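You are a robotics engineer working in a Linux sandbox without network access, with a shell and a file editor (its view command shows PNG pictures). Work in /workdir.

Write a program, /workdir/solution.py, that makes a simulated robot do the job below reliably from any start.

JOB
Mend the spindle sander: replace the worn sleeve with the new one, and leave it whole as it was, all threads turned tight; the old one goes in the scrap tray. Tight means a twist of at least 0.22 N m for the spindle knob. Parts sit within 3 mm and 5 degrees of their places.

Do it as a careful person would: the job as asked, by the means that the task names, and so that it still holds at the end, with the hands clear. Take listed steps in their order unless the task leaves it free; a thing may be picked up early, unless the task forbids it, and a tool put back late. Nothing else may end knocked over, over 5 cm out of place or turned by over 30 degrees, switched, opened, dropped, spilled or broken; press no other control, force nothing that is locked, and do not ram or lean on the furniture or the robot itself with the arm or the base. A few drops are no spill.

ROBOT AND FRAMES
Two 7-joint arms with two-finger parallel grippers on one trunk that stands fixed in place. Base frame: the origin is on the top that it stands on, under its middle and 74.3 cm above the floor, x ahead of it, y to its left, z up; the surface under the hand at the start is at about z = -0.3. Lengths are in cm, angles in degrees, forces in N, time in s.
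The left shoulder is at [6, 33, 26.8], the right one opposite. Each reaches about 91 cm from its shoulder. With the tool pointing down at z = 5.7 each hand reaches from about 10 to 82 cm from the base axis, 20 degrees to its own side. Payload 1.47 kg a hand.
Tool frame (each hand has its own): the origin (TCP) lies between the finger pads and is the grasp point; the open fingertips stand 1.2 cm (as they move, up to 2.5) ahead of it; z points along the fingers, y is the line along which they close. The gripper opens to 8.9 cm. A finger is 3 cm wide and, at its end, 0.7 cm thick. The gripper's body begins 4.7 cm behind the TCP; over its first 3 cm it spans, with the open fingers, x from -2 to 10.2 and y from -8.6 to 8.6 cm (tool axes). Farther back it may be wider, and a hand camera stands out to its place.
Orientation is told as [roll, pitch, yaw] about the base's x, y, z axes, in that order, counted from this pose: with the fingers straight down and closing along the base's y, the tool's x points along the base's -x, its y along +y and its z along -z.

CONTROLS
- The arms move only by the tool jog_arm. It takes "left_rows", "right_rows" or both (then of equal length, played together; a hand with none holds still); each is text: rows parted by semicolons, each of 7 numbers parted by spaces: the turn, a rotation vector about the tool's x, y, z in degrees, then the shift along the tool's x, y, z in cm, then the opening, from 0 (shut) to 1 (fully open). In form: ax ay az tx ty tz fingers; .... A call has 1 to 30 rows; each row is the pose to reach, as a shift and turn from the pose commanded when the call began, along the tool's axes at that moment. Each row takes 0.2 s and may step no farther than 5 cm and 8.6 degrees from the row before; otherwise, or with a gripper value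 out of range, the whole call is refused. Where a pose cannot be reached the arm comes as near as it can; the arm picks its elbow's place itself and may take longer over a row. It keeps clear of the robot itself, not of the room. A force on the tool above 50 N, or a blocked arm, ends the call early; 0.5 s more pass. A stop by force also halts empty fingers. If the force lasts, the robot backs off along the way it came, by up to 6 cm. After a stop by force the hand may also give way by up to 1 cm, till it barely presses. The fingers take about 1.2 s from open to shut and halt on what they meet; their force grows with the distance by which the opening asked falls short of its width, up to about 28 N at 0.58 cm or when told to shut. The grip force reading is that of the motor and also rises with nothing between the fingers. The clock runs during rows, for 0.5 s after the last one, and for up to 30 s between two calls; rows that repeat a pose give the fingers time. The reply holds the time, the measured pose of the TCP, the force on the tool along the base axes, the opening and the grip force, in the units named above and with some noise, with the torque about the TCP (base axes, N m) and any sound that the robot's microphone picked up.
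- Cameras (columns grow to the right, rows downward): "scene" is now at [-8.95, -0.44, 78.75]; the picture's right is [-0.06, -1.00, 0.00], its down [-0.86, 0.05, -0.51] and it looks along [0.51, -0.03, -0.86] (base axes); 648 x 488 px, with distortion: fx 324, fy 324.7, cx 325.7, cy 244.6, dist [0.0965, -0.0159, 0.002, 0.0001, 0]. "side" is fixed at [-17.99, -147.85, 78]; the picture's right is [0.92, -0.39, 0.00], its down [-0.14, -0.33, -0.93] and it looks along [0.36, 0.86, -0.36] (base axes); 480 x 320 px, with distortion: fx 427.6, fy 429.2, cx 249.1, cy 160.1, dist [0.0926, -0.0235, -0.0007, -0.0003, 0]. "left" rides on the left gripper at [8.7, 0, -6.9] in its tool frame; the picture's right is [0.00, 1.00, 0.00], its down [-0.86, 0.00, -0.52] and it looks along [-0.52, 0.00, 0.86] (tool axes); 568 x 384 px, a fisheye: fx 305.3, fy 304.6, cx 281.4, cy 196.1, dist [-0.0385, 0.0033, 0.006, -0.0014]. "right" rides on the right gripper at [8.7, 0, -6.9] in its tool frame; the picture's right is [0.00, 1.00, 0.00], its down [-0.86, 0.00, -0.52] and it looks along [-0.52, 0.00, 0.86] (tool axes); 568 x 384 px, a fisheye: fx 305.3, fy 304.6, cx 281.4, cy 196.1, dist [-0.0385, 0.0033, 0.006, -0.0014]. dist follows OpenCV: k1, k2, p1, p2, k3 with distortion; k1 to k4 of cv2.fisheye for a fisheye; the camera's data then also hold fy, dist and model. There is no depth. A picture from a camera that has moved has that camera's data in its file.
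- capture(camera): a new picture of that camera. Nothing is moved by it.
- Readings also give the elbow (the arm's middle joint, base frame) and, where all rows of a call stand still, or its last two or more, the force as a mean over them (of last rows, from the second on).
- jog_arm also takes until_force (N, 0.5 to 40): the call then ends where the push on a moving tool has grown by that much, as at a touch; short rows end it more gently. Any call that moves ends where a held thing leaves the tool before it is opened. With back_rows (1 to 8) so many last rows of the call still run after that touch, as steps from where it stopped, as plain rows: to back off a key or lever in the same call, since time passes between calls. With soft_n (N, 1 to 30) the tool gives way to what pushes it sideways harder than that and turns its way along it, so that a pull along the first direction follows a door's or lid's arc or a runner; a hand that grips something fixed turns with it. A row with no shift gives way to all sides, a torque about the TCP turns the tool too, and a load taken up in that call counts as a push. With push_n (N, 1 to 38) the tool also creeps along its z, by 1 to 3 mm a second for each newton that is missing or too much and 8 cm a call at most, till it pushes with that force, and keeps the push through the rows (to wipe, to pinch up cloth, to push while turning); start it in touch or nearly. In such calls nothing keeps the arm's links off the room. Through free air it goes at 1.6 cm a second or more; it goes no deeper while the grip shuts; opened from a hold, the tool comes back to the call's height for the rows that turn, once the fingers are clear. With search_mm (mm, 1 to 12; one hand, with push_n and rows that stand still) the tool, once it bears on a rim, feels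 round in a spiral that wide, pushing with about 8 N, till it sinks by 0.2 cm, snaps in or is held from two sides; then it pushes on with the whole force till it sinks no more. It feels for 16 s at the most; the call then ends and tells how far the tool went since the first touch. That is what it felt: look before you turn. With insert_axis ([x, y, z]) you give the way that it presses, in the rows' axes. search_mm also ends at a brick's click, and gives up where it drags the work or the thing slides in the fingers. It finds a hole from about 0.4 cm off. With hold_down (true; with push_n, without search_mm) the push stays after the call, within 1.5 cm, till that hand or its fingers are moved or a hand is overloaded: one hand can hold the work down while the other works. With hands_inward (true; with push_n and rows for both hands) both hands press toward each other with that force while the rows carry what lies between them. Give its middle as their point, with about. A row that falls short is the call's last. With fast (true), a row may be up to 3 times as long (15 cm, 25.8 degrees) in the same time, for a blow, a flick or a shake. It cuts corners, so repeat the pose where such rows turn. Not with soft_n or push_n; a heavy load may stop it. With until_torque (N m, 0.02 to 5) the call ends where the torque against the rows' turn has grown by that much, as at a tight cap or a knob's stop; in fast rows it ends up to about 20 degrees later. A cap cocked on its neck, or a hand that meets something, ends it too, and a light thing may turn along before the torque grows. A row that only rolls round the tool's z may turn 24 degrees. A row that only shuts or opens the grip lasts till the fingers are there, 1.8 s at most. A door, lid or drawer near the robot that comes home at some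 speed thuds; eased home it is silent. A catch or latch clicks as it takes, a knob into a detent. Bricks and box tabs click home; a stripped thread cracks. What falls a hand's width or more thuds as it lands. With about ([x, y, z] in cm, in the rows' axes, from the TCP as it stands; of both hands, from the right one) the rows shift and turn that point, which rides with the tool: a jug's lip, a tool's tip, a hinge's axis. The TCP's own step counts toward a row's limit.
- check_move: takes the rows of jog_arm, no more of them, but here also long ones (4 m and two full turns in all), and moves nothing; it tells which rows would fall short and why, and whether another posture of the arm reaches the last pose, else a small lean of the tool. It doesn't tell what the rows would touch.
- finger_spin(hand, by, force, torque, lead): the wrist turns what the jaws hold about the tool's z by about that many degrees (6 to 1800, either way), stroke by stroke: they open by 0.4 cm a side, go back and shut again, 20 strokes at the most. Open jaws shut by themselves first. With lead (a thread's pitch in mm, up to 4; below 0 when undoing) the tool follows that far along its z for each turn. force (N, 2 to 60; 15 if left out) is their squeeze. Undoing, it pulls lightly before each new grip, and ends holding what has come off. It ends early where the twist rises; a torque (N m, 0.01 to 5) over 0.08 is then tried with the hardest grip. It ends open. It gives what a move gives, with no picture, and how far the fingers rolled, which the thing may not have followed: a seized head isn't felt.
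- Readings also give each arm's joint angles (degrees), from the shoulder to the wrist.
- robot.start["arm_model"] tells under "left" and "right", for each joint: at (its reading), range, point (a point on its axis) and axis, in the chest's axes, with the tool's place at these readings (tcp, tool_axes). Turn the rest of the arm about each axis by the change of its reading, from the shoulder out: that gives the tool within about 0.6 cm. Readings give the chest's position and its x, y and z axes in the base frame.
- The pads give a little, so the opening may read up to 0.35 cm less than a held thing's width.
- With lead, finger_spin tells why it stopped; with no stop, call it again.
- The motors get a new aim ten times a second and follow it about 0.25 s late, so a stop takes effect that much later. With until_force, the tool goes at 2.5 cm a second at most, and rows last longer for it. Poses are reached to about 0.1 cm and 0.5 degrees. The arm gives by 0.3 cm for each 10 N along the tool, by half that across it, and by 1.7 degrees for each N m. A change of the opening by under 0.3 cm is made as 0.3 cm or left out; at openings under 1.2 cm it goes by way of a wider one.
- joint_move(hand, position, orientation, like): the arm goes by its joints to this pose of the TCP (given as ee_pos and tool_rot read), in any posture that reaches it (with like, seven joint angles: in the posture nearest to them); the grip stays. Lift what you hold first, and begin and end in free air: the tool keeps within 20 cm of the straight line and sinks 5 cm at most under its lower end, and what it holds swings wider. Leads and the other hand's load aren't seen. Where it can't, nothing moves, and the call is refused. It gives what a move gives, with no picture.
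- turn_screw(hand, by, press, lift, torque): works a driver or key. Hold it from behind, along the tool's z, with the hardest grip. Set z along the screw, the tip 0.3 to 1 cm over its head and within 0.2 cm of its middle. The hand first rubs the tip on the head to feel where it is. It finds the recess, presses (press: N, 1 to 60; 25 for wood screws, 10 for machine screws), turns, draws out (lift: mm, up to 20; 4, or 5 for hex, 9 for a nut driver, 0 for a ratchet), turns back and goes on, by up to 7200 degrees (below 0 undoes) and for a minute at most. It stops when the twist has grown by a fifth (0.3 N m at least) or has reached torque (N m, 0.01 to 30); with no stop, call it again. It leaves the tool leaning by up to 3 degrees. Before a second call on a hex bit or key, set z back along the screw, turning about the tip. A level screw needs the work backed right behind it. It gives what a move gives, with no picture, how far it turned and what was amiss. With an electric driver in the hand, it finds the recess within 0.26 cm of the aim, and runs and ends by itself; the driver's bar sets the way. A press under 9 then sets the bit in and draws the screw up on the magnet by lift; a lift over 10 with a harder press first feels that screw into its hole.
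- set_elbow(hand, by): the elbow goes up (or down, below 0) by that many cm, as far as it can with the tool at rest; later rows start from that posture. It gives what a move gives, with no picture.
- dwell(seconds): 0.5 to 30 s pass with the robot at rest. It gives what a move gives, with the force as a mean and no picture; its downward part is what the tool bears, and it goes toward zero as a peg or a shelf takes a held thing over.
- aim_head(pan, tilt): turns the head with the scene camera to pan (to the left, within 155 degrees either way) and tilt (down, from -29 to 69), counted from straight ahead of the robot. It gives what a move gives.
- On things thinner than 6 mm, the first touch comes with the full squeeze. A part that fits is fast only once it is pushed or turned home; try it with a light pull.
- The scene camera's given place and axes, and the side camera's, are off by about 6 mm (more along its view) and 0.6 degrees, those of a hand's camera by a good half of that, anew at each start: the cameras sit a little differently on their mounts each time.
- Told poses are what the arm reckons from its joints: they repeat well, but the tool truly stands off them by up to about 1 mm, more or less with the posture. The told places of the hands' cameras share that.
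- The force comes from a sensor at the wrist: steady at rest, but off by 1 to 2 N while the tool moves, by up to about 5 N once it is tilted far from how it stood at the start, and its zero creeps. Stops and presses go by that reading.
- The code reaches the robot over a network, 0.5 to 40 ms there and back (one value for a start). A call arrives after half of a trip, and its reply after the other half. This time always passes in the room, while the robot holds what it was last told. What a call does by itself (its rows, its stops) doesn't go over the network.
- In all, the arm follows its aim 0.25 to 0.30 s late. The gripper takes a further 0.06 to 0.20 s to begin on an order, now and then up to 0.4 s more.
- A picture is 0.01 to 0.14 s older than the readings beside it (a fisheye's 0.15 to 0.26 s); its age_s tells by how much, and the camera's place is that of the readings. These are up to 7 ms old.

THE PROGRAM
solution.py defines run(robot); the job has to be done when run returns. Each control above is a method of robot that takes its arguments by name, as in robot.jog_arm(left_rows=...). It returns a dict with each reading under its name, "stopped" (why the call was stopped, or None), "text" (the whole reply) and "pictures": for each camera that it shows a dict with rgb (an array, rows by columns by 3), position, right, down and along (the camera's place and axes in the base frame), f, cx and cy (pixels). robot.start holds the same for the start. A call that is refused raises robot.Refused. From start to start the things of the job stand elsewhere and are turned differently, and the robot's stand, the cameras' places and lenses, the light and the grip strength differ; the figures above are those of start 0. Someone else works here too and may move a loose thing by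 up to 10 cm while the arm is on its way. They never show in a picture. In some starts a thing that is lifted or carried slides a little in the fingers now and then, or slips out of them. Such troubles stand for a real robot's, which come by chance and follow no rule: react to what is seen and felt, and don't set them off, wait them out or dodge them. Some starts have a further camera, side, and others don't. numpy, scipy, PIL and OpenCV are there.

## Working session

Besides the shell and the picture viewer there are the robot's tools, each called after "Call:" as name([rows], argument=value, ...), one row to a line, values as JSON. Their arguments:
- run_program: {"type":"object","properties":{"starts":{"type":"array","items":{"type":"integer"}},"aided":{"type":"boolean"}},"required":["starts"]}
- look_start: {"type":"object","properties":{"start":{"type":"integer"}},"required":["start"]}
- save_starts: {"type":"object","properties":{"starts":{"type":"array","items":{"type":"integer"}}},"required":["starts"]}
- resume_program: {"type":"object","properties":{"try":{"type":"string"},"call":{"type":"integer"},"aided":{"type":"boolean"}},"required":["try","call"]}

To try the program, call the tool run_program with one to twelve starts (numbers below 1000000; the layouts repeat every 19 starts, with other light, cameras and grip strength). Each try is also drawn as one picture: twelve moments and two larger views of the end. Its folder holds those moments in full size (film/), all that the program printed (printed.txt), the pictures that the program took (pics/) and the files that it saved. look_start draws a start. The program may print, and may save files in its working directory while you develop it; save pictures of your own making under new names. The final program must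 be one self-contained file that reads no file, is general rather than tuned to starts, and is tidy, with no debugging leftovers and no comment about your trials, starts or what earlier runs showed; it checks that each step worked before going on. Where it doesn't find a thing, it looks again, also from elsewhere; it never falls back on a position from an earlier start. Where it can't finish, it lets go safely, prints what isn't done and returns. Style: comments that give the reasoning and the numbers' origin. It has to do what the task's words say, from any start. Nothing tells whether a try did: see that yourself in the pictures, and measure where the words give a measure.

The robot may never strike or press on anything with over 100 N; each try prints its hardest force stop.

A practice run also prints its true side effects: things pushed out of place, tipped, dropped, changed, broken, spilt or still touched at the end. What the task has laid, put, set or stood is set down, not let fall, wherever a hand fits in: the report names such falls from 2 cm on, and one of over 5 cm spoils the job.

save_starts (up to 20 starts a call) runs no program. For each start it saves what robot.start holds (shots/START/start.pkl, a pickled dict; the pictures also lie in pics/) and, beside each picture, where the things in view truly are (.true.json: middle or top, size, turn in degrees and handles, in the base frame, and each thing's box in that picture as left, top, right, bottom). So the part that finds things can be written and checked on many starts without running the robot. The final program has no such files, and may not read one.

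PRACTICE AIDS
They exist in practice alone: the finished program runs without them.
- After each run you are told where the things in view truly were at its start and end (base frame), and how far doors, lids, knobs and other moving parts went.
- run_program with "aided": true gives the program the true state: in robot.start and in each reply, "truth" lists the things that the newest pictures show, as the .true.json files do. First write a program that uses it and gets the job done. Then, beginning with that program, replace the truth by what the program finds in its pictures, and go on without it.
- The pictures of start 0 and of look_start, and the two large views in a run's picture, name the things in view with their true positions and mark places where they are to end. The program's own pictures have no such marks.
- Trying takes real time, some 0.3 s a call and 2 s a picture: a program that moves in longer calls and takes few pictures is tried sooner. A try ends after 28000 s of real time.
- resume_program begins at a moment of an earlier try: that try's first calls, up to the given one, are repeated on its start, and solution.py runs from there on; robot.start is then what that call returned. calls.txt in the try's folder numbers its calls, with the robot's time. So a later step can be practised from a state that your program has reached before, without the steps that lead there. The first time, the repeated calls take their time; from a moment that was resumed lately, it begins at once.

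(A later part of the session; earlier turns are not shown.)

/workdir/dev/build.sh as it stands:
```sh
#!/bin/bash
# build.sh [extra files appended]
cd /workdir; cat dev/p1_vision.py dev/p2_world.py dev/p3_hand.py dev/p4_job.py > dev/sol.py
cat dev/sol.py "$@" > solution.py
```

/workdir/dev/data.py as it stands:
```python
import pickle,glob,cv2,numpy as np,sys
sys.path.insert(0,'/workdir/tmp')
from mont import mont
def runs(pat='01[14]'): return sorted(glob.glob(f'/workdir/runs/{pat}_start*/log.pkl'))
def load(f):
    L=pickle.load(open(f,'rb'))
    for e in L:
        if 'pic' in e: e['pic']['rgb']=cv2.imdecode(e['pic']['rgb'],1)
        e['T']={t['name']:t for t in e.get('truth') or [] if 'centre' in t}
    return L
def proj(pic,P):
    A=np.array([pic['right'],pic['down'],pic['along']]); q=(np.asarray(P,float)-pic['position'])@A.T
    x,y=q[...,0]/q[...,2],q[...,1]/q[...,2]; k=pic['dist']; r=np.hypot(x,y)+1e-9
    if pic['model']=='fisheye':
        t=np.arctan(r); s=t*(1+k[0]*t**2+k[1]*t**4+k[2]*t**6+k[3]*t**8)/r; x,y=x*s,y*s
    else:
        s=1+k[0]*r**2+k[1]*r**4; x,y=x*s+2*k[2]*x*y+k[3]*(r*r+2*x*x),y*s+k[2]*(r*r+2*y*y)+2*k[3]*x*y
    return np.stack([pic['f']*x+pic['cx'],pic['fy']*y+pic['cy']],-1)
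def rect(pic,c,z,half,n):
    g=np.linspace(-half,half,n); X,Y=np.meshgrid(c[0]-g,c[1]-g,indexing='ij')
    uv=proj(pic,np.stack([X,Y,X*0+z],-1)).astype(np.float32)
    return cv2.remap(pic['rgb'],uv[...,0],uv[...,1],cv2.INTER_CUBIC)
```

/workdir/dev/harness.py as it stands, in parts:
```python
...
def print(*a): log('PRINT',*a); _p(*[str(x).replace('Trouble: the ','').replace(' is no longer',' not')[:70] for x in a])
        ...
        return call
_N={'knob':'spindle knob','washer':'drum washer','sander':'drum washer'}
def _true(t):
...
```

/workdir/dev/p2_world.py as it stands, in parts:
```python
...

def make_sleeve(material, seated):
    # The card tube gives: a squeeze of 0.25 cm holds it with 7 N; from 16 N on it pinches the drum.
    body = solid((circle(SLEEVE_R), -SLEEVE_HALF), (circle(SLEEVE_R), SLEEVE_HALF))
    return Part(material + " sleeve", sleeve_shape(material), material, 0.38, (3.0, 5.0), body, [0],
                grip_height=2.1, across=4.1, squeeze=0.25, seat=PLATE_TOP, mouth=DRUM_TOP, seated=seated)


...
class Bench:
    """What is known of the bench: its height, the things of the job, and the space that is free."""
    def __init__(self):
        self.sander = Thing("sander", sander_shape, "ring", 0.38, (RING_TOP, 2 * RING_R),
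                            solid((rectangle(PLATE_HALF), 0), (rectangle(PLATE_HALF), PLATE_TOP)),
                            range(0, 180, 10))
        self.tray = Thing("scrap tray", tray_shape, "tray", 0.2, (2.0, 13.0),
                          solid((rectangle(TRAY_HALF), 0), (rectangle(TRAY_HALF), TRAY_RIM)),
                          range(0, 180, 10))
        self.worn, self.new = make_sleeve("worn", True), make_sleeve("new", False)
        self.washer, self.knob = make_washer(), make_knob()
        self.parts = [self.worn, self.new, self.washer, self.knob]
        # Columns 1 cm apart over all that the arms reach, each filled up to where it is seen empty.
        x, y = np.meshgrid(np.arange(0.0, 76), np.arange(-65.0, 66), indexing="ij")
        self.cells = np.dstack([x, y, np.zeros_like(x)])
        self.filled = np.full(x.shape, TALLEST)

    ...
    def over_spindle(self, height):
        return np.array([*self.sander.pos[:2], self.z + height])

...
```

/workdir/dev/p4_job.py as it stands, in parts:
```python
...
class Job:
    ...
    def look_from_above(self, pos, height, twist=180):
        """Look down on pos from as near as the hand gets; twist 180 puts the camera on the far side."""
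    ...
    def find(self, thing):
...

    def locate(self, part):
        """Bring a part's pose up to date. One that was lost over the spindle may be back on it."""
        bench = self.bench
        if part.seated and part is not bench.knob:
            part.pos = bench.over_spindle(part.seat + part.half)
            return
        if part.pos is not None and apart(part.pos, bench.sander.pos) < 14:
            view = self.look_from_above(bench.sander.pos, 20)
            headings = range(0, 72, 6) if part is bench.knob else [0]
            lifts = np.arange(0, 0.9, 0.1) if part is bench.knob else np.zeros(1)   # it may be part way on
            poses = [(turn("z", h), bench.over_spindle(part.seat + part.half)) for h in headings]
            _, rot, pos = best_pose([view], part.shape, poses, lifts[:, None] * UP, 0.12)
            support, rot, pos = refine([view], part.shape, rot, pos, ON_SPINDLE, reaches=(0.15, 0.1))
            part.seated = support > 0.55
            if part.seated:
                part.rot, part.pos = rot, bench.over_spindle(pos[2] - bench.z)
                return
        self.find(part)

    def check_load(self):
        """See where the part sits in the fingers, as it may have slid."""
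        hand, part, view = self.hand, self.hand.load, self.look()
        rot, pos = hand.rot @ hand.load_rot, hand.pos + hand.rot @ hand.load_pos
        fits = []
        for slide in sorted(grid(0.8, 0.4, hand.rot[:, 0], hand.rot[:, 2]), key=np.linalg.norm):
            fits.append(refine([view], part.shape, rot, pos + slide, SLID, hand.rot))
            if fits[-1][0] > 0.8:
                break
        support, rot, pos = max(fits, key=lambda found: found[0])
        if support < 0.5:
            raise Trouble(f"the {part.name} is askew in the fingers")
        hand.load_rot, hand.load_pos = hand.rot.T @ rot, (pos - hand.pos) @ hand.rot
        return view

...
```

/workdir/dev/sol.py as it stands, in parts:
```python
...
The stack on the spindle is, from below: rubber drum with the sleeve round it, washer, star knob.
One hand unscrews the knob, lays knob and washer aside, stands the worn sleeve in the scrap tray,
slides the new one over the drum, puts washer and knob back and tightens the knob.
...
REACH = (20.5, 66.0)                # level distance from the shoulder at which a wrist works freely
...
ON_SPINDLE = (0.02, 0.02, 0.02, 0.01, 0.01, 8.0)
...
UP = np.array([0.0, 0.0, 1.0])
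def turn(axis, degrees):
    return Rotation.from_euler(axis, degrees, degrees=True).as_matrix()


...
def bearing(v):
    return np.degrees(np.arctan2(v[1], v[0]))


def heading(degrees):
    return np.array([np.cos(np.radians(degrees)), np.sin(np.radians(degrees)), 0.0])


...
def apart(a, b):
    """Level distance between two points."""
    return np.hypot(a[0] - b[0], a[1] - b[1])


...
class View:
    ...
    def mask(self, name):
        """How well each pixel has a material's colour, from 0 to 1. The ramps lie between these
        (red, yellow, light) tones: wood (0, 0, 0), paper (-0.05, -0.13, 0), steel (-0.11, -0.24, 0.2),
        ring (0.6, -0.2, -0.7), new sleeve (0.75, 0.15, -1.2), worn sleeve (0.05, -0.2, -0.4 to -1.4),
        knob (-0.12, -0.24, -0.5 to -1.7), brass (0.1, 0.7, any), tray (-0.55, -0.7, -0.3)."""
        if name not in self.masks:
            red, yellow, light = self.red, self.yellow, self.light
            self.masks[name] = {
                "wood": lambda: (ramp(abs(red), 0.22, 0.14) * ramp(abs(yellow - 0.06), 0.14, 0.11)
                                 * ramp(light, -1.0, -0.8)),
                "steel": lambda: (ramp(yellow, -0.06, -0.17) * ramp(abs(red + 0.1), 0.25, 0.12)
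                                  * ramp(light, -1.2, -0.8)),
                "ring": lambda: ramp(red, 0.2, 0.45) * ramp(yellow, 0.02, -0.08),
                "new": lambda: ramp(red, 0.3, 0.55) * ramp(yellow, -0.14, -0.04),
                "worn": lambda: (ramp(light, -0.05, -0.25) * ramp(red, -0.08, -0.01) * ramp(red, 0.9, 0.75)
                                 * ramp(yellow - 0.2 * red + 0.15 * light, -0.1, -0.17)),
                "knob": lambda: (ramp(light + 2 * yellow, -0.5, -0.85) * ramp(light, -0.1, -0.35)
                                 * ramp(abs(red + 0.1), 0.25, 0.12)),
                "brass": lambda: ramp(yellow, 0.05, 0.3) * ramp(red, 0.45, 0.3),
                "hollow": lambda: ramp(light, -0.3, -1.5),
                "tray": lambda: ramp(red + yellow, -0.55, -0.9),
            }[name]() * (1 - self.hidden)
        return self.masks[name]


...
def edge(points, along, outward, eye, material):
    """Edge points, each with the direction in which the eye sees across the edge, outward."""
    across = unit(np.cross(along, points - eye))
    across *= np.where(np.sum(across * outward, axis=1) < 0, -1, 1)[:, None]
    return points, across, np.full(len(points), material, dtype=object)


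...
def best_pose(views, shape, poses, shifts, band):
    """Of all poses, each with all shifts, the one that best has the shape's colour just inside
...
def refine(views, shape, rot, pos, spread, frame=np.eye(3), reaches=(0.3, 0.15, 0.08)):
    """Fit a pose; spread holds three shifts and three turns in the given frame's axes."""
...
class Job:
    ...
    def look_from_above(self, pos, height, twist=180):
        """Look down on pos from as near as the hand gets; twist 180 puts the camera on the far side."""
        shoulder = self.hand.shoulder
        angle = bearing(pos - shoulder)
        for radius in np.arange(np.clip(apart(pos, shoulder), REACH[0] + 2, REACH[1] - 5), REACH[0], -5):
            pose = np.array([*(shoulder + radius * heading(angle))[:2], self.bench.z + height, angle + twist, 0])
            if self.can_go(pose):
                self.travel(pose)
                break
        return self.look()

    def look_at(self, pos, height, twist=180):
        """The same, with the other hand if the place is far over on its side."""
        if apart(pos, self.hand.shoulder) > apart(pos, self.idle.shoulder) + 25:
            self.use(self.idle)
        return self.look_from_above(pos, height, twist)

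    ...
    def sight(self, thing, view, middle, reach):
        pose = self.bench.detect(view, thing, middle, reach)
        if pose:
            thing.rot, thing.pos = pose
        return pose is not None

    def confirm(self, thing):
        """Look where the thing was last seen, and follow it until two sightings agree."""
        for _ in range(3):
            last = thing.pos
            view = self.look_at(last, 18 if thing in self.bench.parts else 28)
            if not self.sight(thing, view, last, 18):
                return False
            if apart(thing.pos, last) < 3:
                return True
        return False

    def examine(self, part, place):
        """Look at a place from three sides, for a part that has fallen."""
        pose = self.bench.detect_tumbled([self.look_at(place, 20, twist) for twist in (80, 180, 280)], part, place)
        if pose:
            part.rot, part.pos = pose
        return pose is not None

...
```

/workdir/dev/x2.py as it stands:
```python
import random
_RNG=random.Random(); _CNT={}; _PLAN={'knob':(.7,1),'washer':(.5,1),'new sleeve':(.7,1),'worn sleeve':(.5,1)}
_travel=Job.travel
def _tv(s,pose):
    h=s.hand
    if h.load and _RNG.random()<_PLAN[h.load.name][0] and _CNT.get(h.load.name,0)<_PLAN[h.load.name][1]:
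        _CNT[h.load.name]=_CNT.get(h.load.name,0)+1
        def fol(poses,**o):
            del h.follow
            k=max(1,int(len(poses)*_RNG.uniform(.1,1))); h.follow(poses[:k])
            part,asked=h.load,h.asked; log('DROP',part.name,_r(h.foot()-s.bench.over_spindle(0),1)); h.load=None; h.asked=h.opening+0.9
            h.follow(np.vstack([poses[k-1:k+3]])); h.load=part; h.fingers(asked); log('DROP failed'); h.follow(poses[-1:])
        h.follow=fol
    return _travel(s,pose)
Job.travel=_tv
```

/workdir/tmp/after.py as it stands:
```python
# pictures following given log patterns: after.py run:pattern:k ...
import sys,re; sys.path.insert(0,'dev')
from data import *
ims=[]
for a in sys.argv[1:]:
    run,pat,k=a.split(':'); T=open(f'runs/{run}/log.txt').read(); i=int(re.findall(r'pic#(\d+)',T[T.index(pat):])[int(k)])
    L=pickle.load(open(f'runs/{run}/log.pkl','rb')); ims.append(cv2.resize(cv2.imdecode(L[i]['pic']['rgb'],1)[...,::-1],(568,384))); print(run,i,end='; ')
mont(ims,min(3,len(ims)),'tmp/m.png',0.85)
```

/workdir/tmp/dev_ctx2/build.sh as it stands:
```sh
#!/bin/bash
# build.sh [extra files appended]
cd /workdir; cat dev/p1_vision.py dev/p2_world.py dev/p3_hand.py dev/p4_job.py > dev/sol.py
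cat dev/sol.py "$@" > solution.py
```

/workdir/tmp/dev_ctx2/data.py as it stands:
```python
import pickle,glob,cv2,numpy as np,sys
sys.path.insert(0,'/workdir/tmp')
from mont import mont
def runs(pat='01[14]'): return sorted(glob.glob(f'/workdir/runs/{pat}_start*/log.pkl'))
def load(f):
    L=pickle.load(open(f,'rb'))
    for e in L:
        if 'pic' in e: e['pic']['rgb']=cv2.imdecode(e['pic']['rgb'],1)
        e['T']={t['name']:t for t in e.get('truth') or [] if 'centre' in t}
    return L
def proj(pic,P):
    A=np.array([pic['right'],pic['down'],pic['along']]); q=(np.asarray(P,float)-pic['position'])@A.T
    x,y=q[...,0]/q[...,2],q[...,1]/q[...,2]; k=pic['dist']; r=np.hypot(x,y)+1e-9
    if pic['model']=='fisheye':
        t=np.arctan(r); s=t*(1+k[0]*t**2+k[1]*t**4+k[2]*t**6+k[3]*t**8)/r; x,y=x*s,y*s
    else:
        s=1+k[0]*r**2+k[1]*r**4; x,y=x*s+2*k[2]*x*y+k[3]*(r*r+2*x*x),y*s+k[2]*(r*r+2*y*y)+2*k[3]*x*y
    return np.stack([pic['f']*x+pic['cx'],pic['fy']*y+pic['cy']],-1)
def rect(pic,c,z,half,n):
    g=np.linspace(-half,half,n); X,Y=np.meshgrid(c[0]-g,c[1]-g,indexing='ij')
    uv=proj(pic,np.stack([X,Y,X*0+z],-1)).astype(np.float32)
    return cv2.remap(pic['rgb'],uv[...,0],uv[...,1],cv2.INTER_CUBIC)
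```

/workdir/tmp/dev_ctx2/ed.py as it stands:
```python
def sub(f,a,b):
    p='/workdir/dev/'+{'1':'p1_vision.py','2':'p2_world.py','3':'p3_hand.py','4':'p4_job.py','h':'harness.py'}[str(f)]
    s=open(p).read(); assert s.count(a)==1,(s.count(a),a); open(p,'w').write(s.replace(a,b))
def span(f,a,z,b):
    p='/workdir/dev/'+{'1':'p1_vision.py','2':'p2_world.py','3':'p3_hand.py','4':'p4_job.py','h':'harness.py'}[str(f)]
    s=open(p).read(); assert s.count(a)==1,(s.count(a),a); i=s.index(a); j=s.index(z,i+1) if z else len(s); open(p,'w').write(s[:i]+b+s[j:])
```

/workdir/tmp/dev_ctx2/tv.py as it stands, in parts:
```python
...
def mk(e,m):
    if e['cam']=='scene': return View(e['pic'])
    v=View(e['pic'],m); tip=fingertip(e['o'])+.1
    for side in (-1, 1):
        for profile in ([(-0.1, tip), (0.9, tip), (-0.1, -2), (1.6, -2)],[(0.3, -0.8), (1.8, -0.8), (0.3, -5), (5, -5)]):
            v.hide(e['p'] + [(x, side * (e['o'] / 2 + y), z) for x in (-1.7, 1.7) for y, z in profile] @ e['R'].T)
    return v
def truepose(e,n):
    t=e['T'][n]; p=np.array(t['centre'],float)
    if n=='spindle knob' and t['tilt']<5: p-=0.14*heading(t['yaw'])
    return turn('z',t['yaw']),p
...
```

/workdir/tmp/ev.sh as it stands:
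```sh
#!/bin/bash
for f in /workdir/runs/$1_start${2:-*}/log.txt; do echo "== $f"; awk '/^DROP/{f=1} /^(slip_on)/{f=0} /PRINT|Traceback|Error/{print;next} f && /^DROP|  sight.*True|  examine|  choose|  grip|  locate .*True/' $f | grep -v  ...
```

```bash
cd /workdir; cat > tmp/l1.py <<'E'
# offline: is a part on the spindle?
import sys,re; sys.path.insert(0,'dev')
from tv import *
from multiprocessing import Pool
N={'knob':'spindle knob','washer':'drum washer','new sleeve':'new sleeve','worn sleeve':'worn sleeve'}
def one(f):
    L=pickle.load(open(f,'rb')); b=Bench(); out=[]; T={}
    for i,e in enumerate(L):
        seen={t['name']:t for t in e['truth'] or [] if 'centre' in t}; T.update(seen)
        b.sander.rot,b.sander.pos=e['sander']
        if i<13 or not seen or e['cam']=='scene' or e['load'] or apart(e['p'],b.sander.pos)>1 or not 19<e['p'][2]-b.z<24: continue
        e['pic']['rgb']=cv2.imdecode(e['pic']['rgb'],1); v=mk(e,e['mount'])
        on={p.name:N[p.name] in seen and apart(seen[N[p.name]]['centre'],b.sander.pos)<.6 for p in b.parts}
        for part in b.parts:
            if part is not b.knob and on['knob']: continue
            headings = range(0, 72, 6) if part is b.knob else [0]
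            lifts = np.arange(0, 0.9, 0.1) if part is b.knob else np.zeros(1)
            poses = [(turn("z", h), b.over_spindle(part.seat + part.half)) for h in headings]
            sc, rot, pos = best_pose([v], part.shape, poses, lifts[:, None] * UP, 0.12)
            s1 = refine([v], part.shape, rot, pos, ON_SPINDLE, reaches=(0.15, 0.1))[0]
            s2,r2,p2 = refine([v], part.shape, rot, pos, (.06,.06,.02,.01,.01,8), reaches=(0.2, 0.1))
            sc2=best_pose([v], part.shape, [(r2,p2)], np.zeros((1,3)), 0.12)[0]
            out.append((part.name,on[part.name],round(s1,2),round(s2,2),round(sc2,2),f[14:-8].replace('_start','s'),i,''.join(k[:2] for k in on if on[k])))
    return out
R=sum(Pool(2).map(one,runs('02[289]')+runs('03?')),[])
for n in N:
  for k in (2,3):
    a=sorted([r for r in R if r[:2]==(n,True)],key=lambda r:r[k]); c=sorted([r for r in R if r[:2]==(n,False)],key=lambda r:-r[k])
    F=lambda L:' | '.join(f'{r[k]} c{r[4]} {r[5]}#{r[6]} {r[7]}' for r in L[:3])
    print(n,k,len(a),F(a),'\n     absent',len(c),F(c))
E
python tmp/l1.py
```

```text
knob 2 44 0.2 c0.29 028s9#14 wowakn | 0.78 c0.7 022s18#37 newakn | 0.79 c0.7 032s10#92 newakn 
     absent 46 0.21 c0.05 022s6#25 ne | 0.19 c0.05 030s6#38 newa | 0.18 c0.04 022s9#24 ne
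knob 3 44 0.22 c0.29 028s9#14 wowakn | 0.78 c0.7 022s18#37 newakn | 0.79 c0.7 032s10#92 newakn 
     absent 46 0.2 c0.07 030s6#15 wo | 0.2 c-0.0 030s6#33 ne | 0.19 c0.05 022s6#25 ne
washer 2 23 0.64 c0.54 032s4#14 wowa | 0.74 c0.57 029s0#14 wowa | 0.74 c0.55 029s0#479 wowa 
     absent 23 0.26 c0.27 022s6#25 ne | 0.22 c0.27 032s2#34 ne | 0.21 c0.27 022s2#25 ne
washer 3 23 0.64 c0.54 032s4#14 wowa | 0.72 c0.57 029s0#14 wowa | 0.76 c0.55 029s0#479 wowa 
     absent 23 0.27 c0.27 022s6#25 ne | 0.23 c0.26 030s6#33 ne | 0.21 c0.27 022s2#25 ne
new sleeve 2 31 0.35 c0.35 031s5#105 newa | 0.38 c0.35 028s3#37 newa | 0.43 c0.35 022s3#29 newa 
     absent 15 0.94 c0.28 030s6#23 wo | 0.89 c0.27 030s6#15 wo | 0.51 c0.01 031s9#15 wowa
new sleeve 3 31 0.41 c0.35 028s3#37 newa | 0.45 c0.35 022s3#29 newa | 0.47 c0.35 031s5#105 newa 
     absent 15 0.94 c0.28 030s6#23 wo | 0.93 c0.27 030s6#15 wo | 0.54 c0.01 031s9#15 wowa
worn sleeve 2 10 0.37 c-0.02 029s0#14 wowa | 0.38 c0.02 029s0#134 wowa | 0.43 c0.01 029s0#253 wowa 
     absent 36 0.98 c0.3 022s6#25 ne | 0.98 c0.29 022s9#24 ne | 0.98 c0.3 030s6#33 ne
worn sleeve 3 10 0.51 c-0.02 029s0#14 wowa | 0.51 c0.01 030s9#14 wowa | 0.52 c0.02 029s0#134 wowa 
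     absent 36 0.98 c0.29 022s17#24 ne | 0.98 c0.3 022s2#25 ne | 0.98 c0.3 022s6#25 ne
```

```bash
cd /workdir; cat >> tmp/l1.py <<'E'
print([r[:7] for r in R if r[7]=='' and 'sleeve' in r[0]])
E
python tmp/l1.py | tail -1; grep -A8 "DROP washer" runs/032_start8/log.txt | cut -c1-150; python tmp/after.py "032_start8:DROP washer:0" "032_start8:DROP washer:1" "032_start8:DROP washer:2"
```

```text
[('worn sleeve', np.False_, np.float64(0.09), np.float64(0.1), np.float64(0.13), '029s6', 120), ('new sleeve', np.False_, np.float64(0.09), np.float64(0.12), np.float64(0.09), '029s6', 120), ('worn sleeve', np.False_, np.float64(0.1), np.float64(0.12), np.float64(0.17), '029s9', 30), ('new sleeve', np.False_, np.float64(0.11), np.float64(0.13), np.float64(0.09), '029s9', 30), ('worn sleeve', np.False_, np.float64(0.12), np.float64(0.11), np.float64(0.16), '029s9', 37), ('new sleeve', np.False_, np.float64(0.14), np.float64(0.13), np.float64(0.09), '029s9', 37), ('worn sleeve', np.False_, np.float64(0.11), np.float64(0.14), np.float64(0.18), '029s9', 44), ('new sleeve', np.False_, np.float64(0.13), np.float64(0.15), np.float64(0.1), '029s9', 44), ('worn sleeve', np.False_, np.float64(0.12), np.float64(0.16), np.float64(0.15), '029s9', 51), ('new sleeve', np.False_, np.float64(0.12), np.float64(0.12), np.float64(0.08), '029s9', 51)]
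DROP washer [-0.0, -0.1, 17.7]
    134 jog l  t=218.5 p=[24.98, 10.2, 21.3] r=[-0.2, -0.1, 178.7] f=[-0.2, -0.3, -0.3] mz=0.0 o=5.64 g=0.0 q3,7=5,46  
    135 jog l  t=220.1 p=[24.99, 10.19, 21.3] r=[-0.3, -0.1, 178.7] f=[-0.2, -0.3, -0.3] mz=0.0 o=0.0 g=20.5 q3,7=5,46  
PRINT Trouble: the washer is no longer in the fingers
take_off washer
    137 jog l  t=223.0 p=[22.9, 9.33, 25.14] r=[-0.2, -0.1, 125.6] f=[-0.2, -0.3, -0.3] mz=0.01 o=0.0 g=20.3 q3,7=-2,1  
    139 pic#15 left
find washer
    141 jog l  t=225.4 p=[25.02, 10.23, 25.13] r=[-0.1, -0.2, 129.8] f=[-0.1, -0.2, 0.0] mz=0.0 o=0.0 g=20.3 q3,7=-4,3  
032_start8 15; 032_start8 16; 032_start8 17; 
```

View /workdir/tmp/m.png

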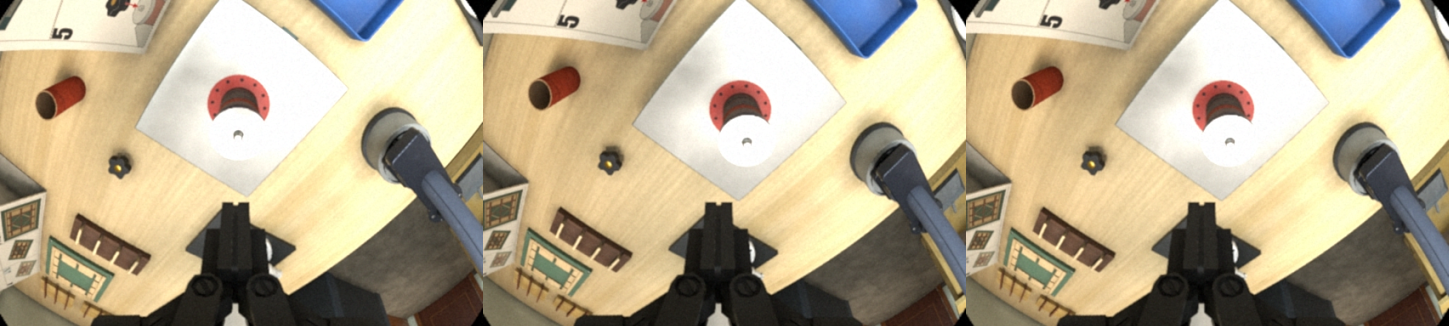

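```bash
cd /workdir/dev; python - <<'E'
from ed import *
span(4,'    def locate(self, part):','    def check_load(self):','''    def on_spindle(self, part):
        """Look for a part at its seat; from other sides too, as the light may glare on the steel.
        By chance up to 0.27 of its outline finds an edge."""
        bench = self.bench
        headings = range(0, 72, 6) if part is bench.knob else [0]
        lifts = np.arange(0, 0.9, 0.1) if part is bench.knob else np.zeros(1)   # it may be part way on
        poses = [(turn("z", h), bench.over_spindle(part.seat + part.half)) for h in headings]
        for twist in (180, 80, 280):
            view = self.look_from_above(bench.sander.pos, 20, twist)
            _, rot, pos = best_pose([view], part.shape, poses, lifts[:, None] * UP, 0.12)
            support, rot, pos = refine([view], part.shape, rot, pos, ON_SPINDLE, reaches=(0.15, 0.1))
            if support > 0.45:
                part.rot, part.pos = rot, bench.over_spindle(pos[2] - bench.z)
                return True
        return False

    def locate(self, part):
        """Bring a part's pose up to date. One that was lost over the spindle may be back on it."""
        bench = self.bench
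        if part.seated and part is not bench.knob:
            part.pos = bench.over_spindle(part.seat + part.half)
            return
        part.seated = apart(part.pos, bench.sander.pos) < 14 and self.on_spindle(part)
        if not part.seated:
            self.find(part)

''')
E
cat ed.py; grep -n -A3 "def check_load" p4_job.py; cd ..; for n in washer knob "new sleeve" "worn sleeve"; do echo $n $(grep -h "  check_load $n" runs/02[27-9]*/log.txt runs/03*/log.txt | sed 's/.*sup=(\[\([0-9.]*\).*/\1/' | sort -n | head -8); done
```

```text
def sub(f,a,b):
    p='/workdir/dev/'+{'1':'p1_vision.py','2':'p2_world.py','3':'p3_hand.py','4':'p4_job.py','h':'harness.py'}[str(f)]
    s=open(p).read(); assert s.count(a)==1,(s.count(a),a); open(p,'w').write(s.replace(a,b))
def span(f,a,z,b):
    p='/workdir/dev/'+{'1':'p1_vision.py','2':'p2_world.py','3':'p3_hand.py','4':'p4_job.py','h':'harness.py'}[str(f)]
    s=open(p).read(); assert s.count(a)==1,(s.count(a),a); i=s.index(a); j=s.index(z,i+1) if z else len(s); open(p,'w').write(s[:i]+b+s[j:])
185:    def check_load(self):
186-        """See where the part sits in the fingers, as it may have slid."""
187-        hand, part, view = self.hand, self.hand.load, self.look()
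188-        rot, pos = hand.rot @ hand.load_rot, hand.pos + hand.rot @ hand.load_pos
washer 0.86 0.88 0.9 0.9 0.9 0.9 0.91 0.92
knob 0.72 0.75 0.76 0.77 0.78 0.78 0.79 0.79
new sleeve 0.8 0.82 0.82 0.83 0.86 0.88 0.9 0.91
worn sleeve 0.81 0.81 0.82 0.83 0.83 0.83 0.84 0.84
```

```bash
cd /workdir; sed -i "s/_PLAN=.*/_PLAN={'knob':(0,1),'washer':(.7,4),'new sleeve':(0,1),'worn sleeve':(0,1)}/; s/uniform(.1,1)/uniform(.35,.9)/" dev/x2.py; dev/build.sh dev/harness.py dev/x2.py; python -c "import solution"
```

```text
(no output)
```

Call:
run_program(starts=[1,7,12,16], aided=true)

```text
start 1: the program ran to its end; ended at 1993 s after 1457 calls; force stops 0; side effects: none; picture: runs/033_start1/film.png
truly, at the start (base frame, cm): new sleeve middle [17.1, 27.2, 3.2], turned -20.0 degrees; drum washer middle [22.2, 4.1, 12.0], turned -87.0 degrees; spindle knob middle [22.2, 4.0, 13.7], turned -87.0 degrees; worn sleeve middle [22.2, 4.1, 7.8], turned -87.0 degrees; scrap tray top [23.2, -17.8, -0.2], turned -87.0 degrees; leaflet middle [43.6, -21.1, 12.6], turned -85.0 degrees; pale diagonal middle [31.1, 46.1, 1.3], turned -87.0 degrees; pale diagonal middle [26.6, 45.9, 1.3], turned -87.0 degrees; pale diagonal middle [22.1, 45.7, 1.3], turned -87.0 degrees; diagonal holder middle [24.3, 45.8, 0.2], turned -87.0 degrees; pale diagonal middle [17.6, 45.5, 1.3], turned -87.0 degrees
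truly, at the end (base frame, cm): rubber drum middle [22.2, 4.1, 7.7], turned -87.0 degrees; new sleeve middle [46.1, 10.1, 3.2], turned -125.0 degrees; drum washer middle [33.0, 27.9, -0.2], turned -87.0 degrees; spindle knob middle [37.9, 18.0, 0.6], turned 129.0 degrees; worn sleeve middle [23.1, -17.9, 3.6], turned -102.0 degrees; scrap tray top [23.2, -17.8, -0.2], turned -87.0 degrees; leaflet middle [43.7, -21.1, 12.6], turned -85.0 degrees; leaflet middle [50.4, 63.5, 12.6], turned -87.0 degrees; pale diagonal middle [31.1, 46.1, 1.3], turned -87.0 degrees; pale diagonal middle [26.6, 45.9, 1.3], turned -87.0 degrees; pale diagonal middle [22.1, 45.7, 1.3], turned -87.0 degrees; diagonal holder middle [24.3, 45.8, 0.2], turned -87.0 degrees; pale diagonal middle [17.6, 45.5, 1.3], turned -87.0 degrees; scrap tray middle [23.2, -17.8, 1.4], turned -87.0 degrees
new sleeve is nowhere to be seen
new sleeve is nowhere to be seen
new sleeve is nowhere to be seen
new sleeve is nowhere to be seen
new sleeve is nowhere to be seen
new sleeve is nowhere to be seen
new sleeve is nowhere to be seen
new sleeve is nowhere to be seen
Not done: put on the new sleeve; put back the washer; screw the knob t

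start 7: the program ran to its end; ended at 559 s after 352 calls; force stops 0; side effects: none; picture: runs/033_start7/film.png
truly, at the start (base frame, cm): new sleeve middle [20.6, 17.7, 3.4], turned -16.0 degrees; drum washer middle [32.2, 0.0, 12.2], turned -87.0 degrees; spindle knob middle [32.2, -0.1, 13.9], turned -87.0 degrees; worn sleeve middle [32.2, 0.0, 8.0], turned -87.0 degrees; scrap tray top [33.2, -22.0, 0.0], turned -87.0 degrees; leaflet middle [57.4, -12.5, 12.8], turned -84.0 degrees; scrap tray middle [33.2, -22.0, 1.6], turned -87.0 degrees
truly, at the end (base frame, cm): new sleeve middle [32.2, 0.0, 8.0], turned -16.0 degrees; drum washer middle [32.2, 0.0, 12.2], turned -39.0 degrees; spindle knob middle [32.4, 0.1, 13.9], turned 33.0 degrees; worn sleeve middle [33.3, -22.1, 3.8], turned -87.0 degrees; scrap tray top [33.2, -22.0, 0.0], turned -87.0 degrees; leaflet middle [57.4, -12.5, 12.8], turned -84.0 degrees; scrap tray middle [33.2, -22.0, 1.6], turned -87.0 degrees
washer not in the fingers
washer not in the fingers
washer not in the fingers
washer not in the fingers
The sander has its new sleeve and the knob is tight; the worn sleeve i

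start 12: the program ran to its end; ended at 794 s after 519 calls; force stops 0; side effects: none; picture: runs/033_start12/film.png
truly, at the start (base frame, cm): new sleeve middle [17.4, 20.1, 3.0], turned -30.0 degrees; drum washer middle [24.7, 0.3, 11.8], turned -85.0 degrees; spindle knob middle [24.7, 0.2, 13.5], turned -85.0 degrees; worn sleeve middle [24.7, 0.3, 7.6], turned -85.0 degrees; scrap tray top [26.5, -21.6, -0.4], turned -85.0 degrees; leaflet middle [49.2, -18.2, 12.4], turned -76.0 degrees; scrap tray middle [26.5, -21.6, 1.2], turned -85.0 degrees
truly, at the end (base frame, cm): new sleeve middle [24.7, 0.3, 7.5], turned -63.0 degrees; drum washer middle [24.6, 0.3, 11.8], turned 164.0 degrees; spindle knob middle [24.8, 0.4, 13.5], turned 24.0 degrees; worn sleeve middle [26.6, -21.7, 3.4], turned -85.0 degrees; scrap tray top [26.5, -21.6, -0.4], turned -85.0 degrees; scrap tray middle [26.5, -21.6, 1.2], turned -85.0 degrees; leaflet middle [49.4, -18.4, 12.4], turned -76.0 degrees
washer not in the fingers
fingers met something on their way to the washer
washer not in the fingers
The sander has its new sleeve and the knob is tight; the worn sleeve i

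start 16: the program ran to its end; ended at 652 s after 408 calls; force stops 0; side effects: none; picture: runs/033_start16/film.png
truly, at the start (base frame, cm): new sleeve middle [36.6, 5.0, 3.1], turned 69.0 degrees; drum washer middle [26.7, -7.3, 11.9], turned -93.0 degrees; spindle knob middle [26.7, -7.5, 13.6], turned -93.0 degrees; worn sleeve middle [26.7, -7.3, 7.7], turned -93.0 degrees; scrap tray top [25.7, -29.3, -0.3], turned -93.0 degrees; leaflet middle [46.2, -36.2, 12.5], turned -96.0 degrees; scrap tray middle [25.7, -29.3, 1.3], turned -93.0 degrees
truly, at the end (base frame, cm): new sleeve middle [26.8, -7.4, 7.7], turned 68.0 degrees; drum washer middle [26.7, -7.3, 11.9], turned -105.0 degrees; spindle knob middle [26.6, -7.2, 13.6], turned 131.0 degrees; worn sleeve middle [26.7, -29.3, 3.5], turned -123.0 degrees; scrap tray top [25.7, -29.3, -0.3], turned -93.0 degrees; scrap tray middle [25.7, -29.3, 1.3], turned -93.0 degrees; leaflet middle [46.2, -36.2, 12.5], turned -96.0 degrees
washer not in the fingers
washer not in the fingers
washer not where it was seen
washer not in the fingers
washer not in the fingers
The sander has its new sleeve and the knob is tight; the worn sleeve i
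```

```bash
cd /workdir; grep -A32 -m1 "^put_on new" runs/033_start1/log.txt | grep -v " jog " | cut -c1-170; tmp/ev.sh 033 12 40 | grep -v "worn\|new\|tray"; python tmp/after.py "033_start1:  grip new:0" "033_start1:  grip new:1" "033_start1:  grip new:2"
```

```text
put_on new sleeve
find new sleeve
    178 pic#20 left
  sight new sleeve True match=([0.64], 1) pos=[17.19, 27.28, 3.21] tilt=0.0 err=[0.09, 0.08, 0.01] truetilt=0
  locate new sleeve seated=False sup=([], 0) z=0.02 yaw=-0
pick new sleeve
  choose left [17.7, 27.0, 6.3, 149.9, -30.0]
    184 pic#21 left
  grip new sleeve sup=([0.88], 1) in=[1.06, 0.06, 2.9]
  choose left [45.7, 9.6, 6.2, 44.9, -29.9]
set_down 
find new sleeve
    199 pic#22 left
  sight new sleeve False match=([0.31], 1) pos=[45.98, 10.06, 3.2] tilt=0.1 err=[-0.12, -0.04, -0.0] truetilt=0
    203 pic#23 left
  sight new sleeve False match=([0.0], 1) pos=[45.98, 10.06, 3.2] tilt=0.1 err=[-0.12, -0.04, -0.0] truetilt=0
    204 pic#24 scene
== /workdir/runs/033_start12/log.txt
DROP washer [8.2,5.6,22.8]
  sight washer True ([1],1) tilt=0.0 err=[9.68,-0.91,-22.78] tt=0
  sight washer True ([1],1) tilt=0.0 err=[9.68,-0.88,-22.78] tt=0
  examine washer False at [31,8,4] ([0.09,0.08,0.03],4) err=[-1.42,2.52,-18.64] tt=0
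  examine washer True at [42,5,-1] ([0.67,0.67,0.29],4) tilt=1.1 err=[9.69,-0.96,-22.54] tt=0
  choose right [24.7,0.3,10.7,165,0]
  choose right [26.6,-21.8,6.6,165,0]
  choose left [17.6,19.8,6.1,135,-15]
  choose left [42.2,17.8,6.2,135,-15]
  choose left [42,18.1,6.2,150.2,0]
  choose left [24.7,0.4,20,120.2,0]
Trouble: the fingers met something on their way to the washer
DROP washer [18.1,5.8,27.1]
  sight washer True ([1],1) tilt=0.0 err=[-1.06,-0.12,-26.78] tt=180
  choose left [41.7,6.3,1.8,269.9,-15]
  grip washer sup=([1],1) in=[0.28,-0.03,2.19]
  choose left [41.3,25,1.8,179.9,-14.9]
  sight washer True ([0.84],1) tilt=0.0 err=[-0.03,-0.02,0.02] tt=180
  choose left [41,25,1.5,165,0]
  grip washer sup=([0.94],1) in=[-0.03,0.04,1.87]
  choose left [24.7,0.3,15.3,150,0]
033_start1 22; 033_start1 23; 033_start1 24; 
```

View /workdir/tmp/m.png

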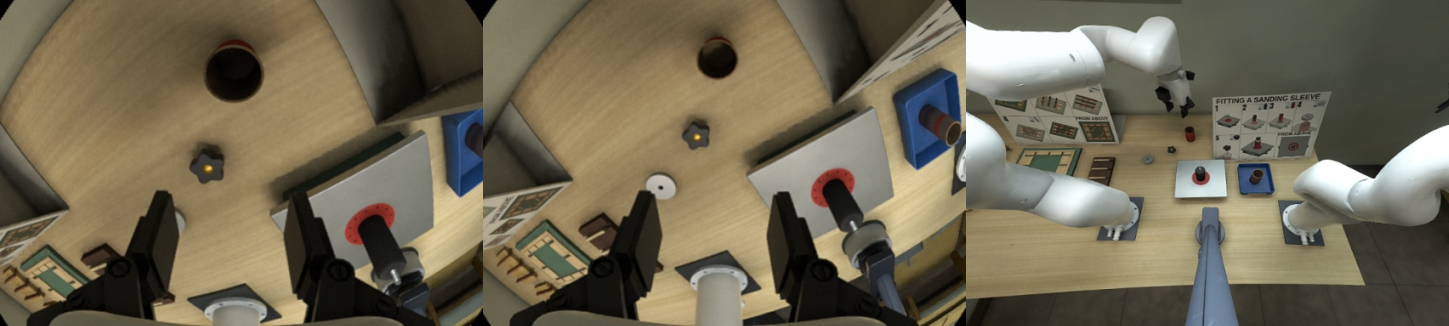

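```bash
cd /workdir; awk '/204 pic/{f=1} f' runs/033_start1/log.txt | grep "sight\|examine\|PRINT" | head -22 | sed 's/pos=.*err/err/' | cut -c1-120; grep -B7 -A1 "fingers met" runs/033_start12/log.txt | cut -c1-200; awk '{ if (match($0,/f=\[[^]]*\]/)) { s=substr($0,RSTART+3,RLENGTH-4); split(s,a,", "); if (a[1]*a[1]+a[2]*a[2]>6 && $0 !~ /push_n/) print substr($0,1,150)} }' runs/033_start12/log.txt | head
```

```text
  sight new sleeve True match=([0.68], 1) err=[0.31, 0.14, -0.01] truetilt=0
  sight new sleeve False match=([0.3], 1) err=[0.31, 0.14, -0.01] truetilt=0
  examine new sleeve False at [45.0, 10.0, -1.0] match=([0.13, 0.02, 0.02], 4) err=[-0.62, -0.04, -3.81] truetilt=0
  sight new sleeve True match=([0.47, 0.46], 2) err=[0.02, -0.01, -0.01] truetilt=0
  sight new sleeve False match=([0.3], 1) err=[0.02, -0.01, -0.01] truetilt=0
  sight new sleeve True match=([0.47, 0.47], 2) err=[-0.04, -0.08, -0.01] truetilt=0
  sight new sleeve False match=([0.35], 1) err=[-0.04, -0.08, -0.01] truetilt=0
  sight new sleeve False match=([0.32, 0.32], 2) err=[-0.04, -0.08, -0.01] truetilt=0
  sight new sleeve True match=([0.39, 0.39], 2) err=[0.0, -0.01, -0.01] truetilt=0
  sight new sleeve False match=([0.25], 1) err=[0.0, -0.01, -0.01] truetilt=0
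  sight new sleeve True match=([0.68], 1) err=[-0.09, -0.2, -0.01] truetilt=0
  sight new sleeve False match=([0.32], 1) err=[-0.09, -0.2, -0.01] truetilt=0
  sight new sleeve True match=([0.74], 1) err=[0.14, -0.29, -0.01] truetilt=0
  sight new sleeve False match=([0.35], 1) err=[0.14, -0.29, -0.01] truetilt=0
  sight new sleeve True match=([0.69], 1) err=[-0.3, -0.25, -0.01] truetilt=0
  sight new sleeve False match=([0.17], 1) err=[-0.3, -0.25, -0.01] truetilt=0
  sight new sleeve False match=([0.0], 1) err=[-0.3, -0.25, -0.01] truetilt=0
  sight new sleeve True match=([0.74], 1) err=[-0.32, -0.2, -0.0] truetilt=0
  sight new sleeve False match=([0.23], 1) err=[-0.32, -0.2, -0.0] truetilt=0
  sight new sleeve False match=([0.0], 1) err=[-0.32, -0.2, -0.0] truetilt=0
  sight new sleeve False match=([0.03], 1) err=[-0.32, -0.2, -0.0] truetilt=0
  sight new sleeve True match=([0.67], 1) err=[0.2, -0.04, -0.01] truetilt=0
  locate washer seated=False sup=([], 0) z=0.28 yaw=-1
pick washer
  choose left [42.6, 5.2, 1.8, 268.7, -15.0]
    313 jog l  t=467.4 p=[42.63, 5.29, 29.77] r=[0.0, -14.9, -91.3] f=[0.0, 0.2, 0.2] mz=0.0 o=6.16 g=0.0 q3,7=17,112  
    314 jog l {'until_force': 4} t=471.8 p=[42.59, 5.21, 20.29] r=[-0.1, -14.8, -91.3] f=[0.1, 0.0, 0.2] mz=-0.01 o=6.16 g=0.0 q3,7=18,109  
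    315 jog l {'until_force': 4} t=476.1 p=[42.6, 5.23, 10.81] r=[-0.1, -14.8, -91.3] f=[0.1, 0.1, 0.3] mz=0.0 o=6.16 g=0.0 q3,7=19,106  
    316 jog l {'until_force': 4} t=478.4 p=[42.63, 5.22, 7.35] r=[0.0, -14.8, -91.3] f=[-0.1, 0.6, 0.6] mz=0.0 o=6.16 g=0.0 q3,7=19,104 stopped in row 9 (left hand): the force on the tool changed by a
PRINT Trouble: the fingers met something on their way to the washer
put_on washer
    82 jog l  t=119.7 p=[24.78, 0.26, 15.21] r=[-0.2, 0.0, -103.3] f=[-2.9, 1.5, 1.3] mz=-0.04 o=3.69 g=24.2 q3,7=34,129  
    87 jog l  t=127.3 p=[24.8, 0.44, 15.21] r=[-0.2, -0.1, -31.2] f=[1.2, 2.3, 1.3] mz=0.03 o=3.69 g=24.8 q3,7=4,-152  
    88 jog l  t=131.1 p=[24.78, 0.24, 15.31] r=[-0.3, 0.0, -103.2] f=[-3.2, 1.6, 1.7] mz=0.04 o=3.69 g=25.0 q3,7=35,128  
    99 jog l  t=150.3 p=[24.78, 0.45, 15.42] r=[-0.1, -0.1, -31.1] f=[1.5, 2.6, 1.4] mz=0.02 o=3.69 g=24.7 q3,7=5,-152  
    105 jog l  t=161.6 p=[24.81, 0.42, 15.5] r=[-0.1, 0.0, -31.1] f=[1.4, 2.4, 1.0] mz=0.01 o=3.69 g=25.0 q3,7=6,-152  
    111 jog l  t=172.8 p=[24.77, 0.44, 15.62] r=[-0.1, 0.1, -31.4] f=[1.7, 2.3, 1.1] mz=0.02 o=3.69 g=25.2 q3,7=6,-153  
    117 jog l  t=183.9 p=[24.77, 0.44, 15.73] r=[0.0, 0.1, -31.2] f=[1.5, 2.6, 1.6] mz=0.0 o=3.69 g=25.3 q3,7=6,-153  
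    492 jog l  t=769.4 p=[24.8, 0.34, 15.03] r=[-0.2, 0.2, -87.4] f=[-2.0, 2.5, 3.2] mz=0.23 o=3.72 g=24.8 q3,7=44,141  
    493 jog l  t=770.1 p=[24.8, 0.33, 15.03] r=[-0.1, 0.1, -91.2] f=[2.2, -1.8, 0.5] mz=0.28 o=3.72 g=25.1 q3,7=44,138  
    495 jog l  t=771.6 p=[24.8, 0.31, 15.02] r=[-0.2, 0.1, -99.2] f=[-2.5, 1.7, 2.9] mz=0.16 o=3.72 g=25.0 q3,7=42,130  
```

```bash
cd /workdir/dev; python - <<'E'
from ed import *
sub(4,'''        """Look down on pos from as near as the hand gets; twist 180 puts the camera on the far side."""
        shoulder = self.hand.shoulder
        angle = bearing(pos - shoulder)
        for radius in np.arange(np.clip(apart(pos, shoulder), REACH[0] + 2, REACH[1] - 5), REACH[0], -5):
            pose = np.array([*(shoulder + radius * heading(angle))[:2], self.bench.z + height, angle + twist, 0])
''','''        """Look down on pos from as near as the hand gets. Twist 180 puts the camera on the far side;
        where the wall leaves no room for that, it goes to one side."""
        shoulder = self.hand.shoulder
        angle, nearest = bearing(pos - shoulder), np.clip(apart(pos, shoulder), REACH[0] + 2, REACH[1] - 5)
        for radius, twist in product(np.arange(nearest, REACH[0], -5), (twist, 100, 260, 50, 310)):
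            pose = np.array([*(shoulder + radius * heading(angle))[:2], self.bench.z + height, angle + twist, 0])
''')
span(4,'    def confirm(self, thing):','    def examine(self','''    def confirm(self, thing):
        """Look where the thing was last seen, and follow it until two sightings agree."""
        misses = 0
        for twist in (180, 90, 270, 180):
            last = thing.pos
            view = self.look_at(last, 18 if thing in self.bench.parts else 28, twist)
            if not self.sight(thing, view, last, 18):
                misses += 1
            elif apart(thing.pos, last) < 3:
                return True
            if misses == 2:
                break
        return False

''')
sub(2,'''def make_sleeve(material, seated):''','''def make_sleeve(material, least_match, seated):''')
sub(2,'''material, 0.38, (3.0, 5.0), body, [0],''','''material, least_match, (3.0, 5.0), body, [0],''')
sub(2,'''make_sleeve("worn", True), make_sleeve("new", False)''','''make_sleeve("worn", 0.38, True), make_sleeve("new", 0.27, False)''')
E
cd ..; dev/build.sh dev/harness.py; python -c "import solution"
```

```text
(no output)
```

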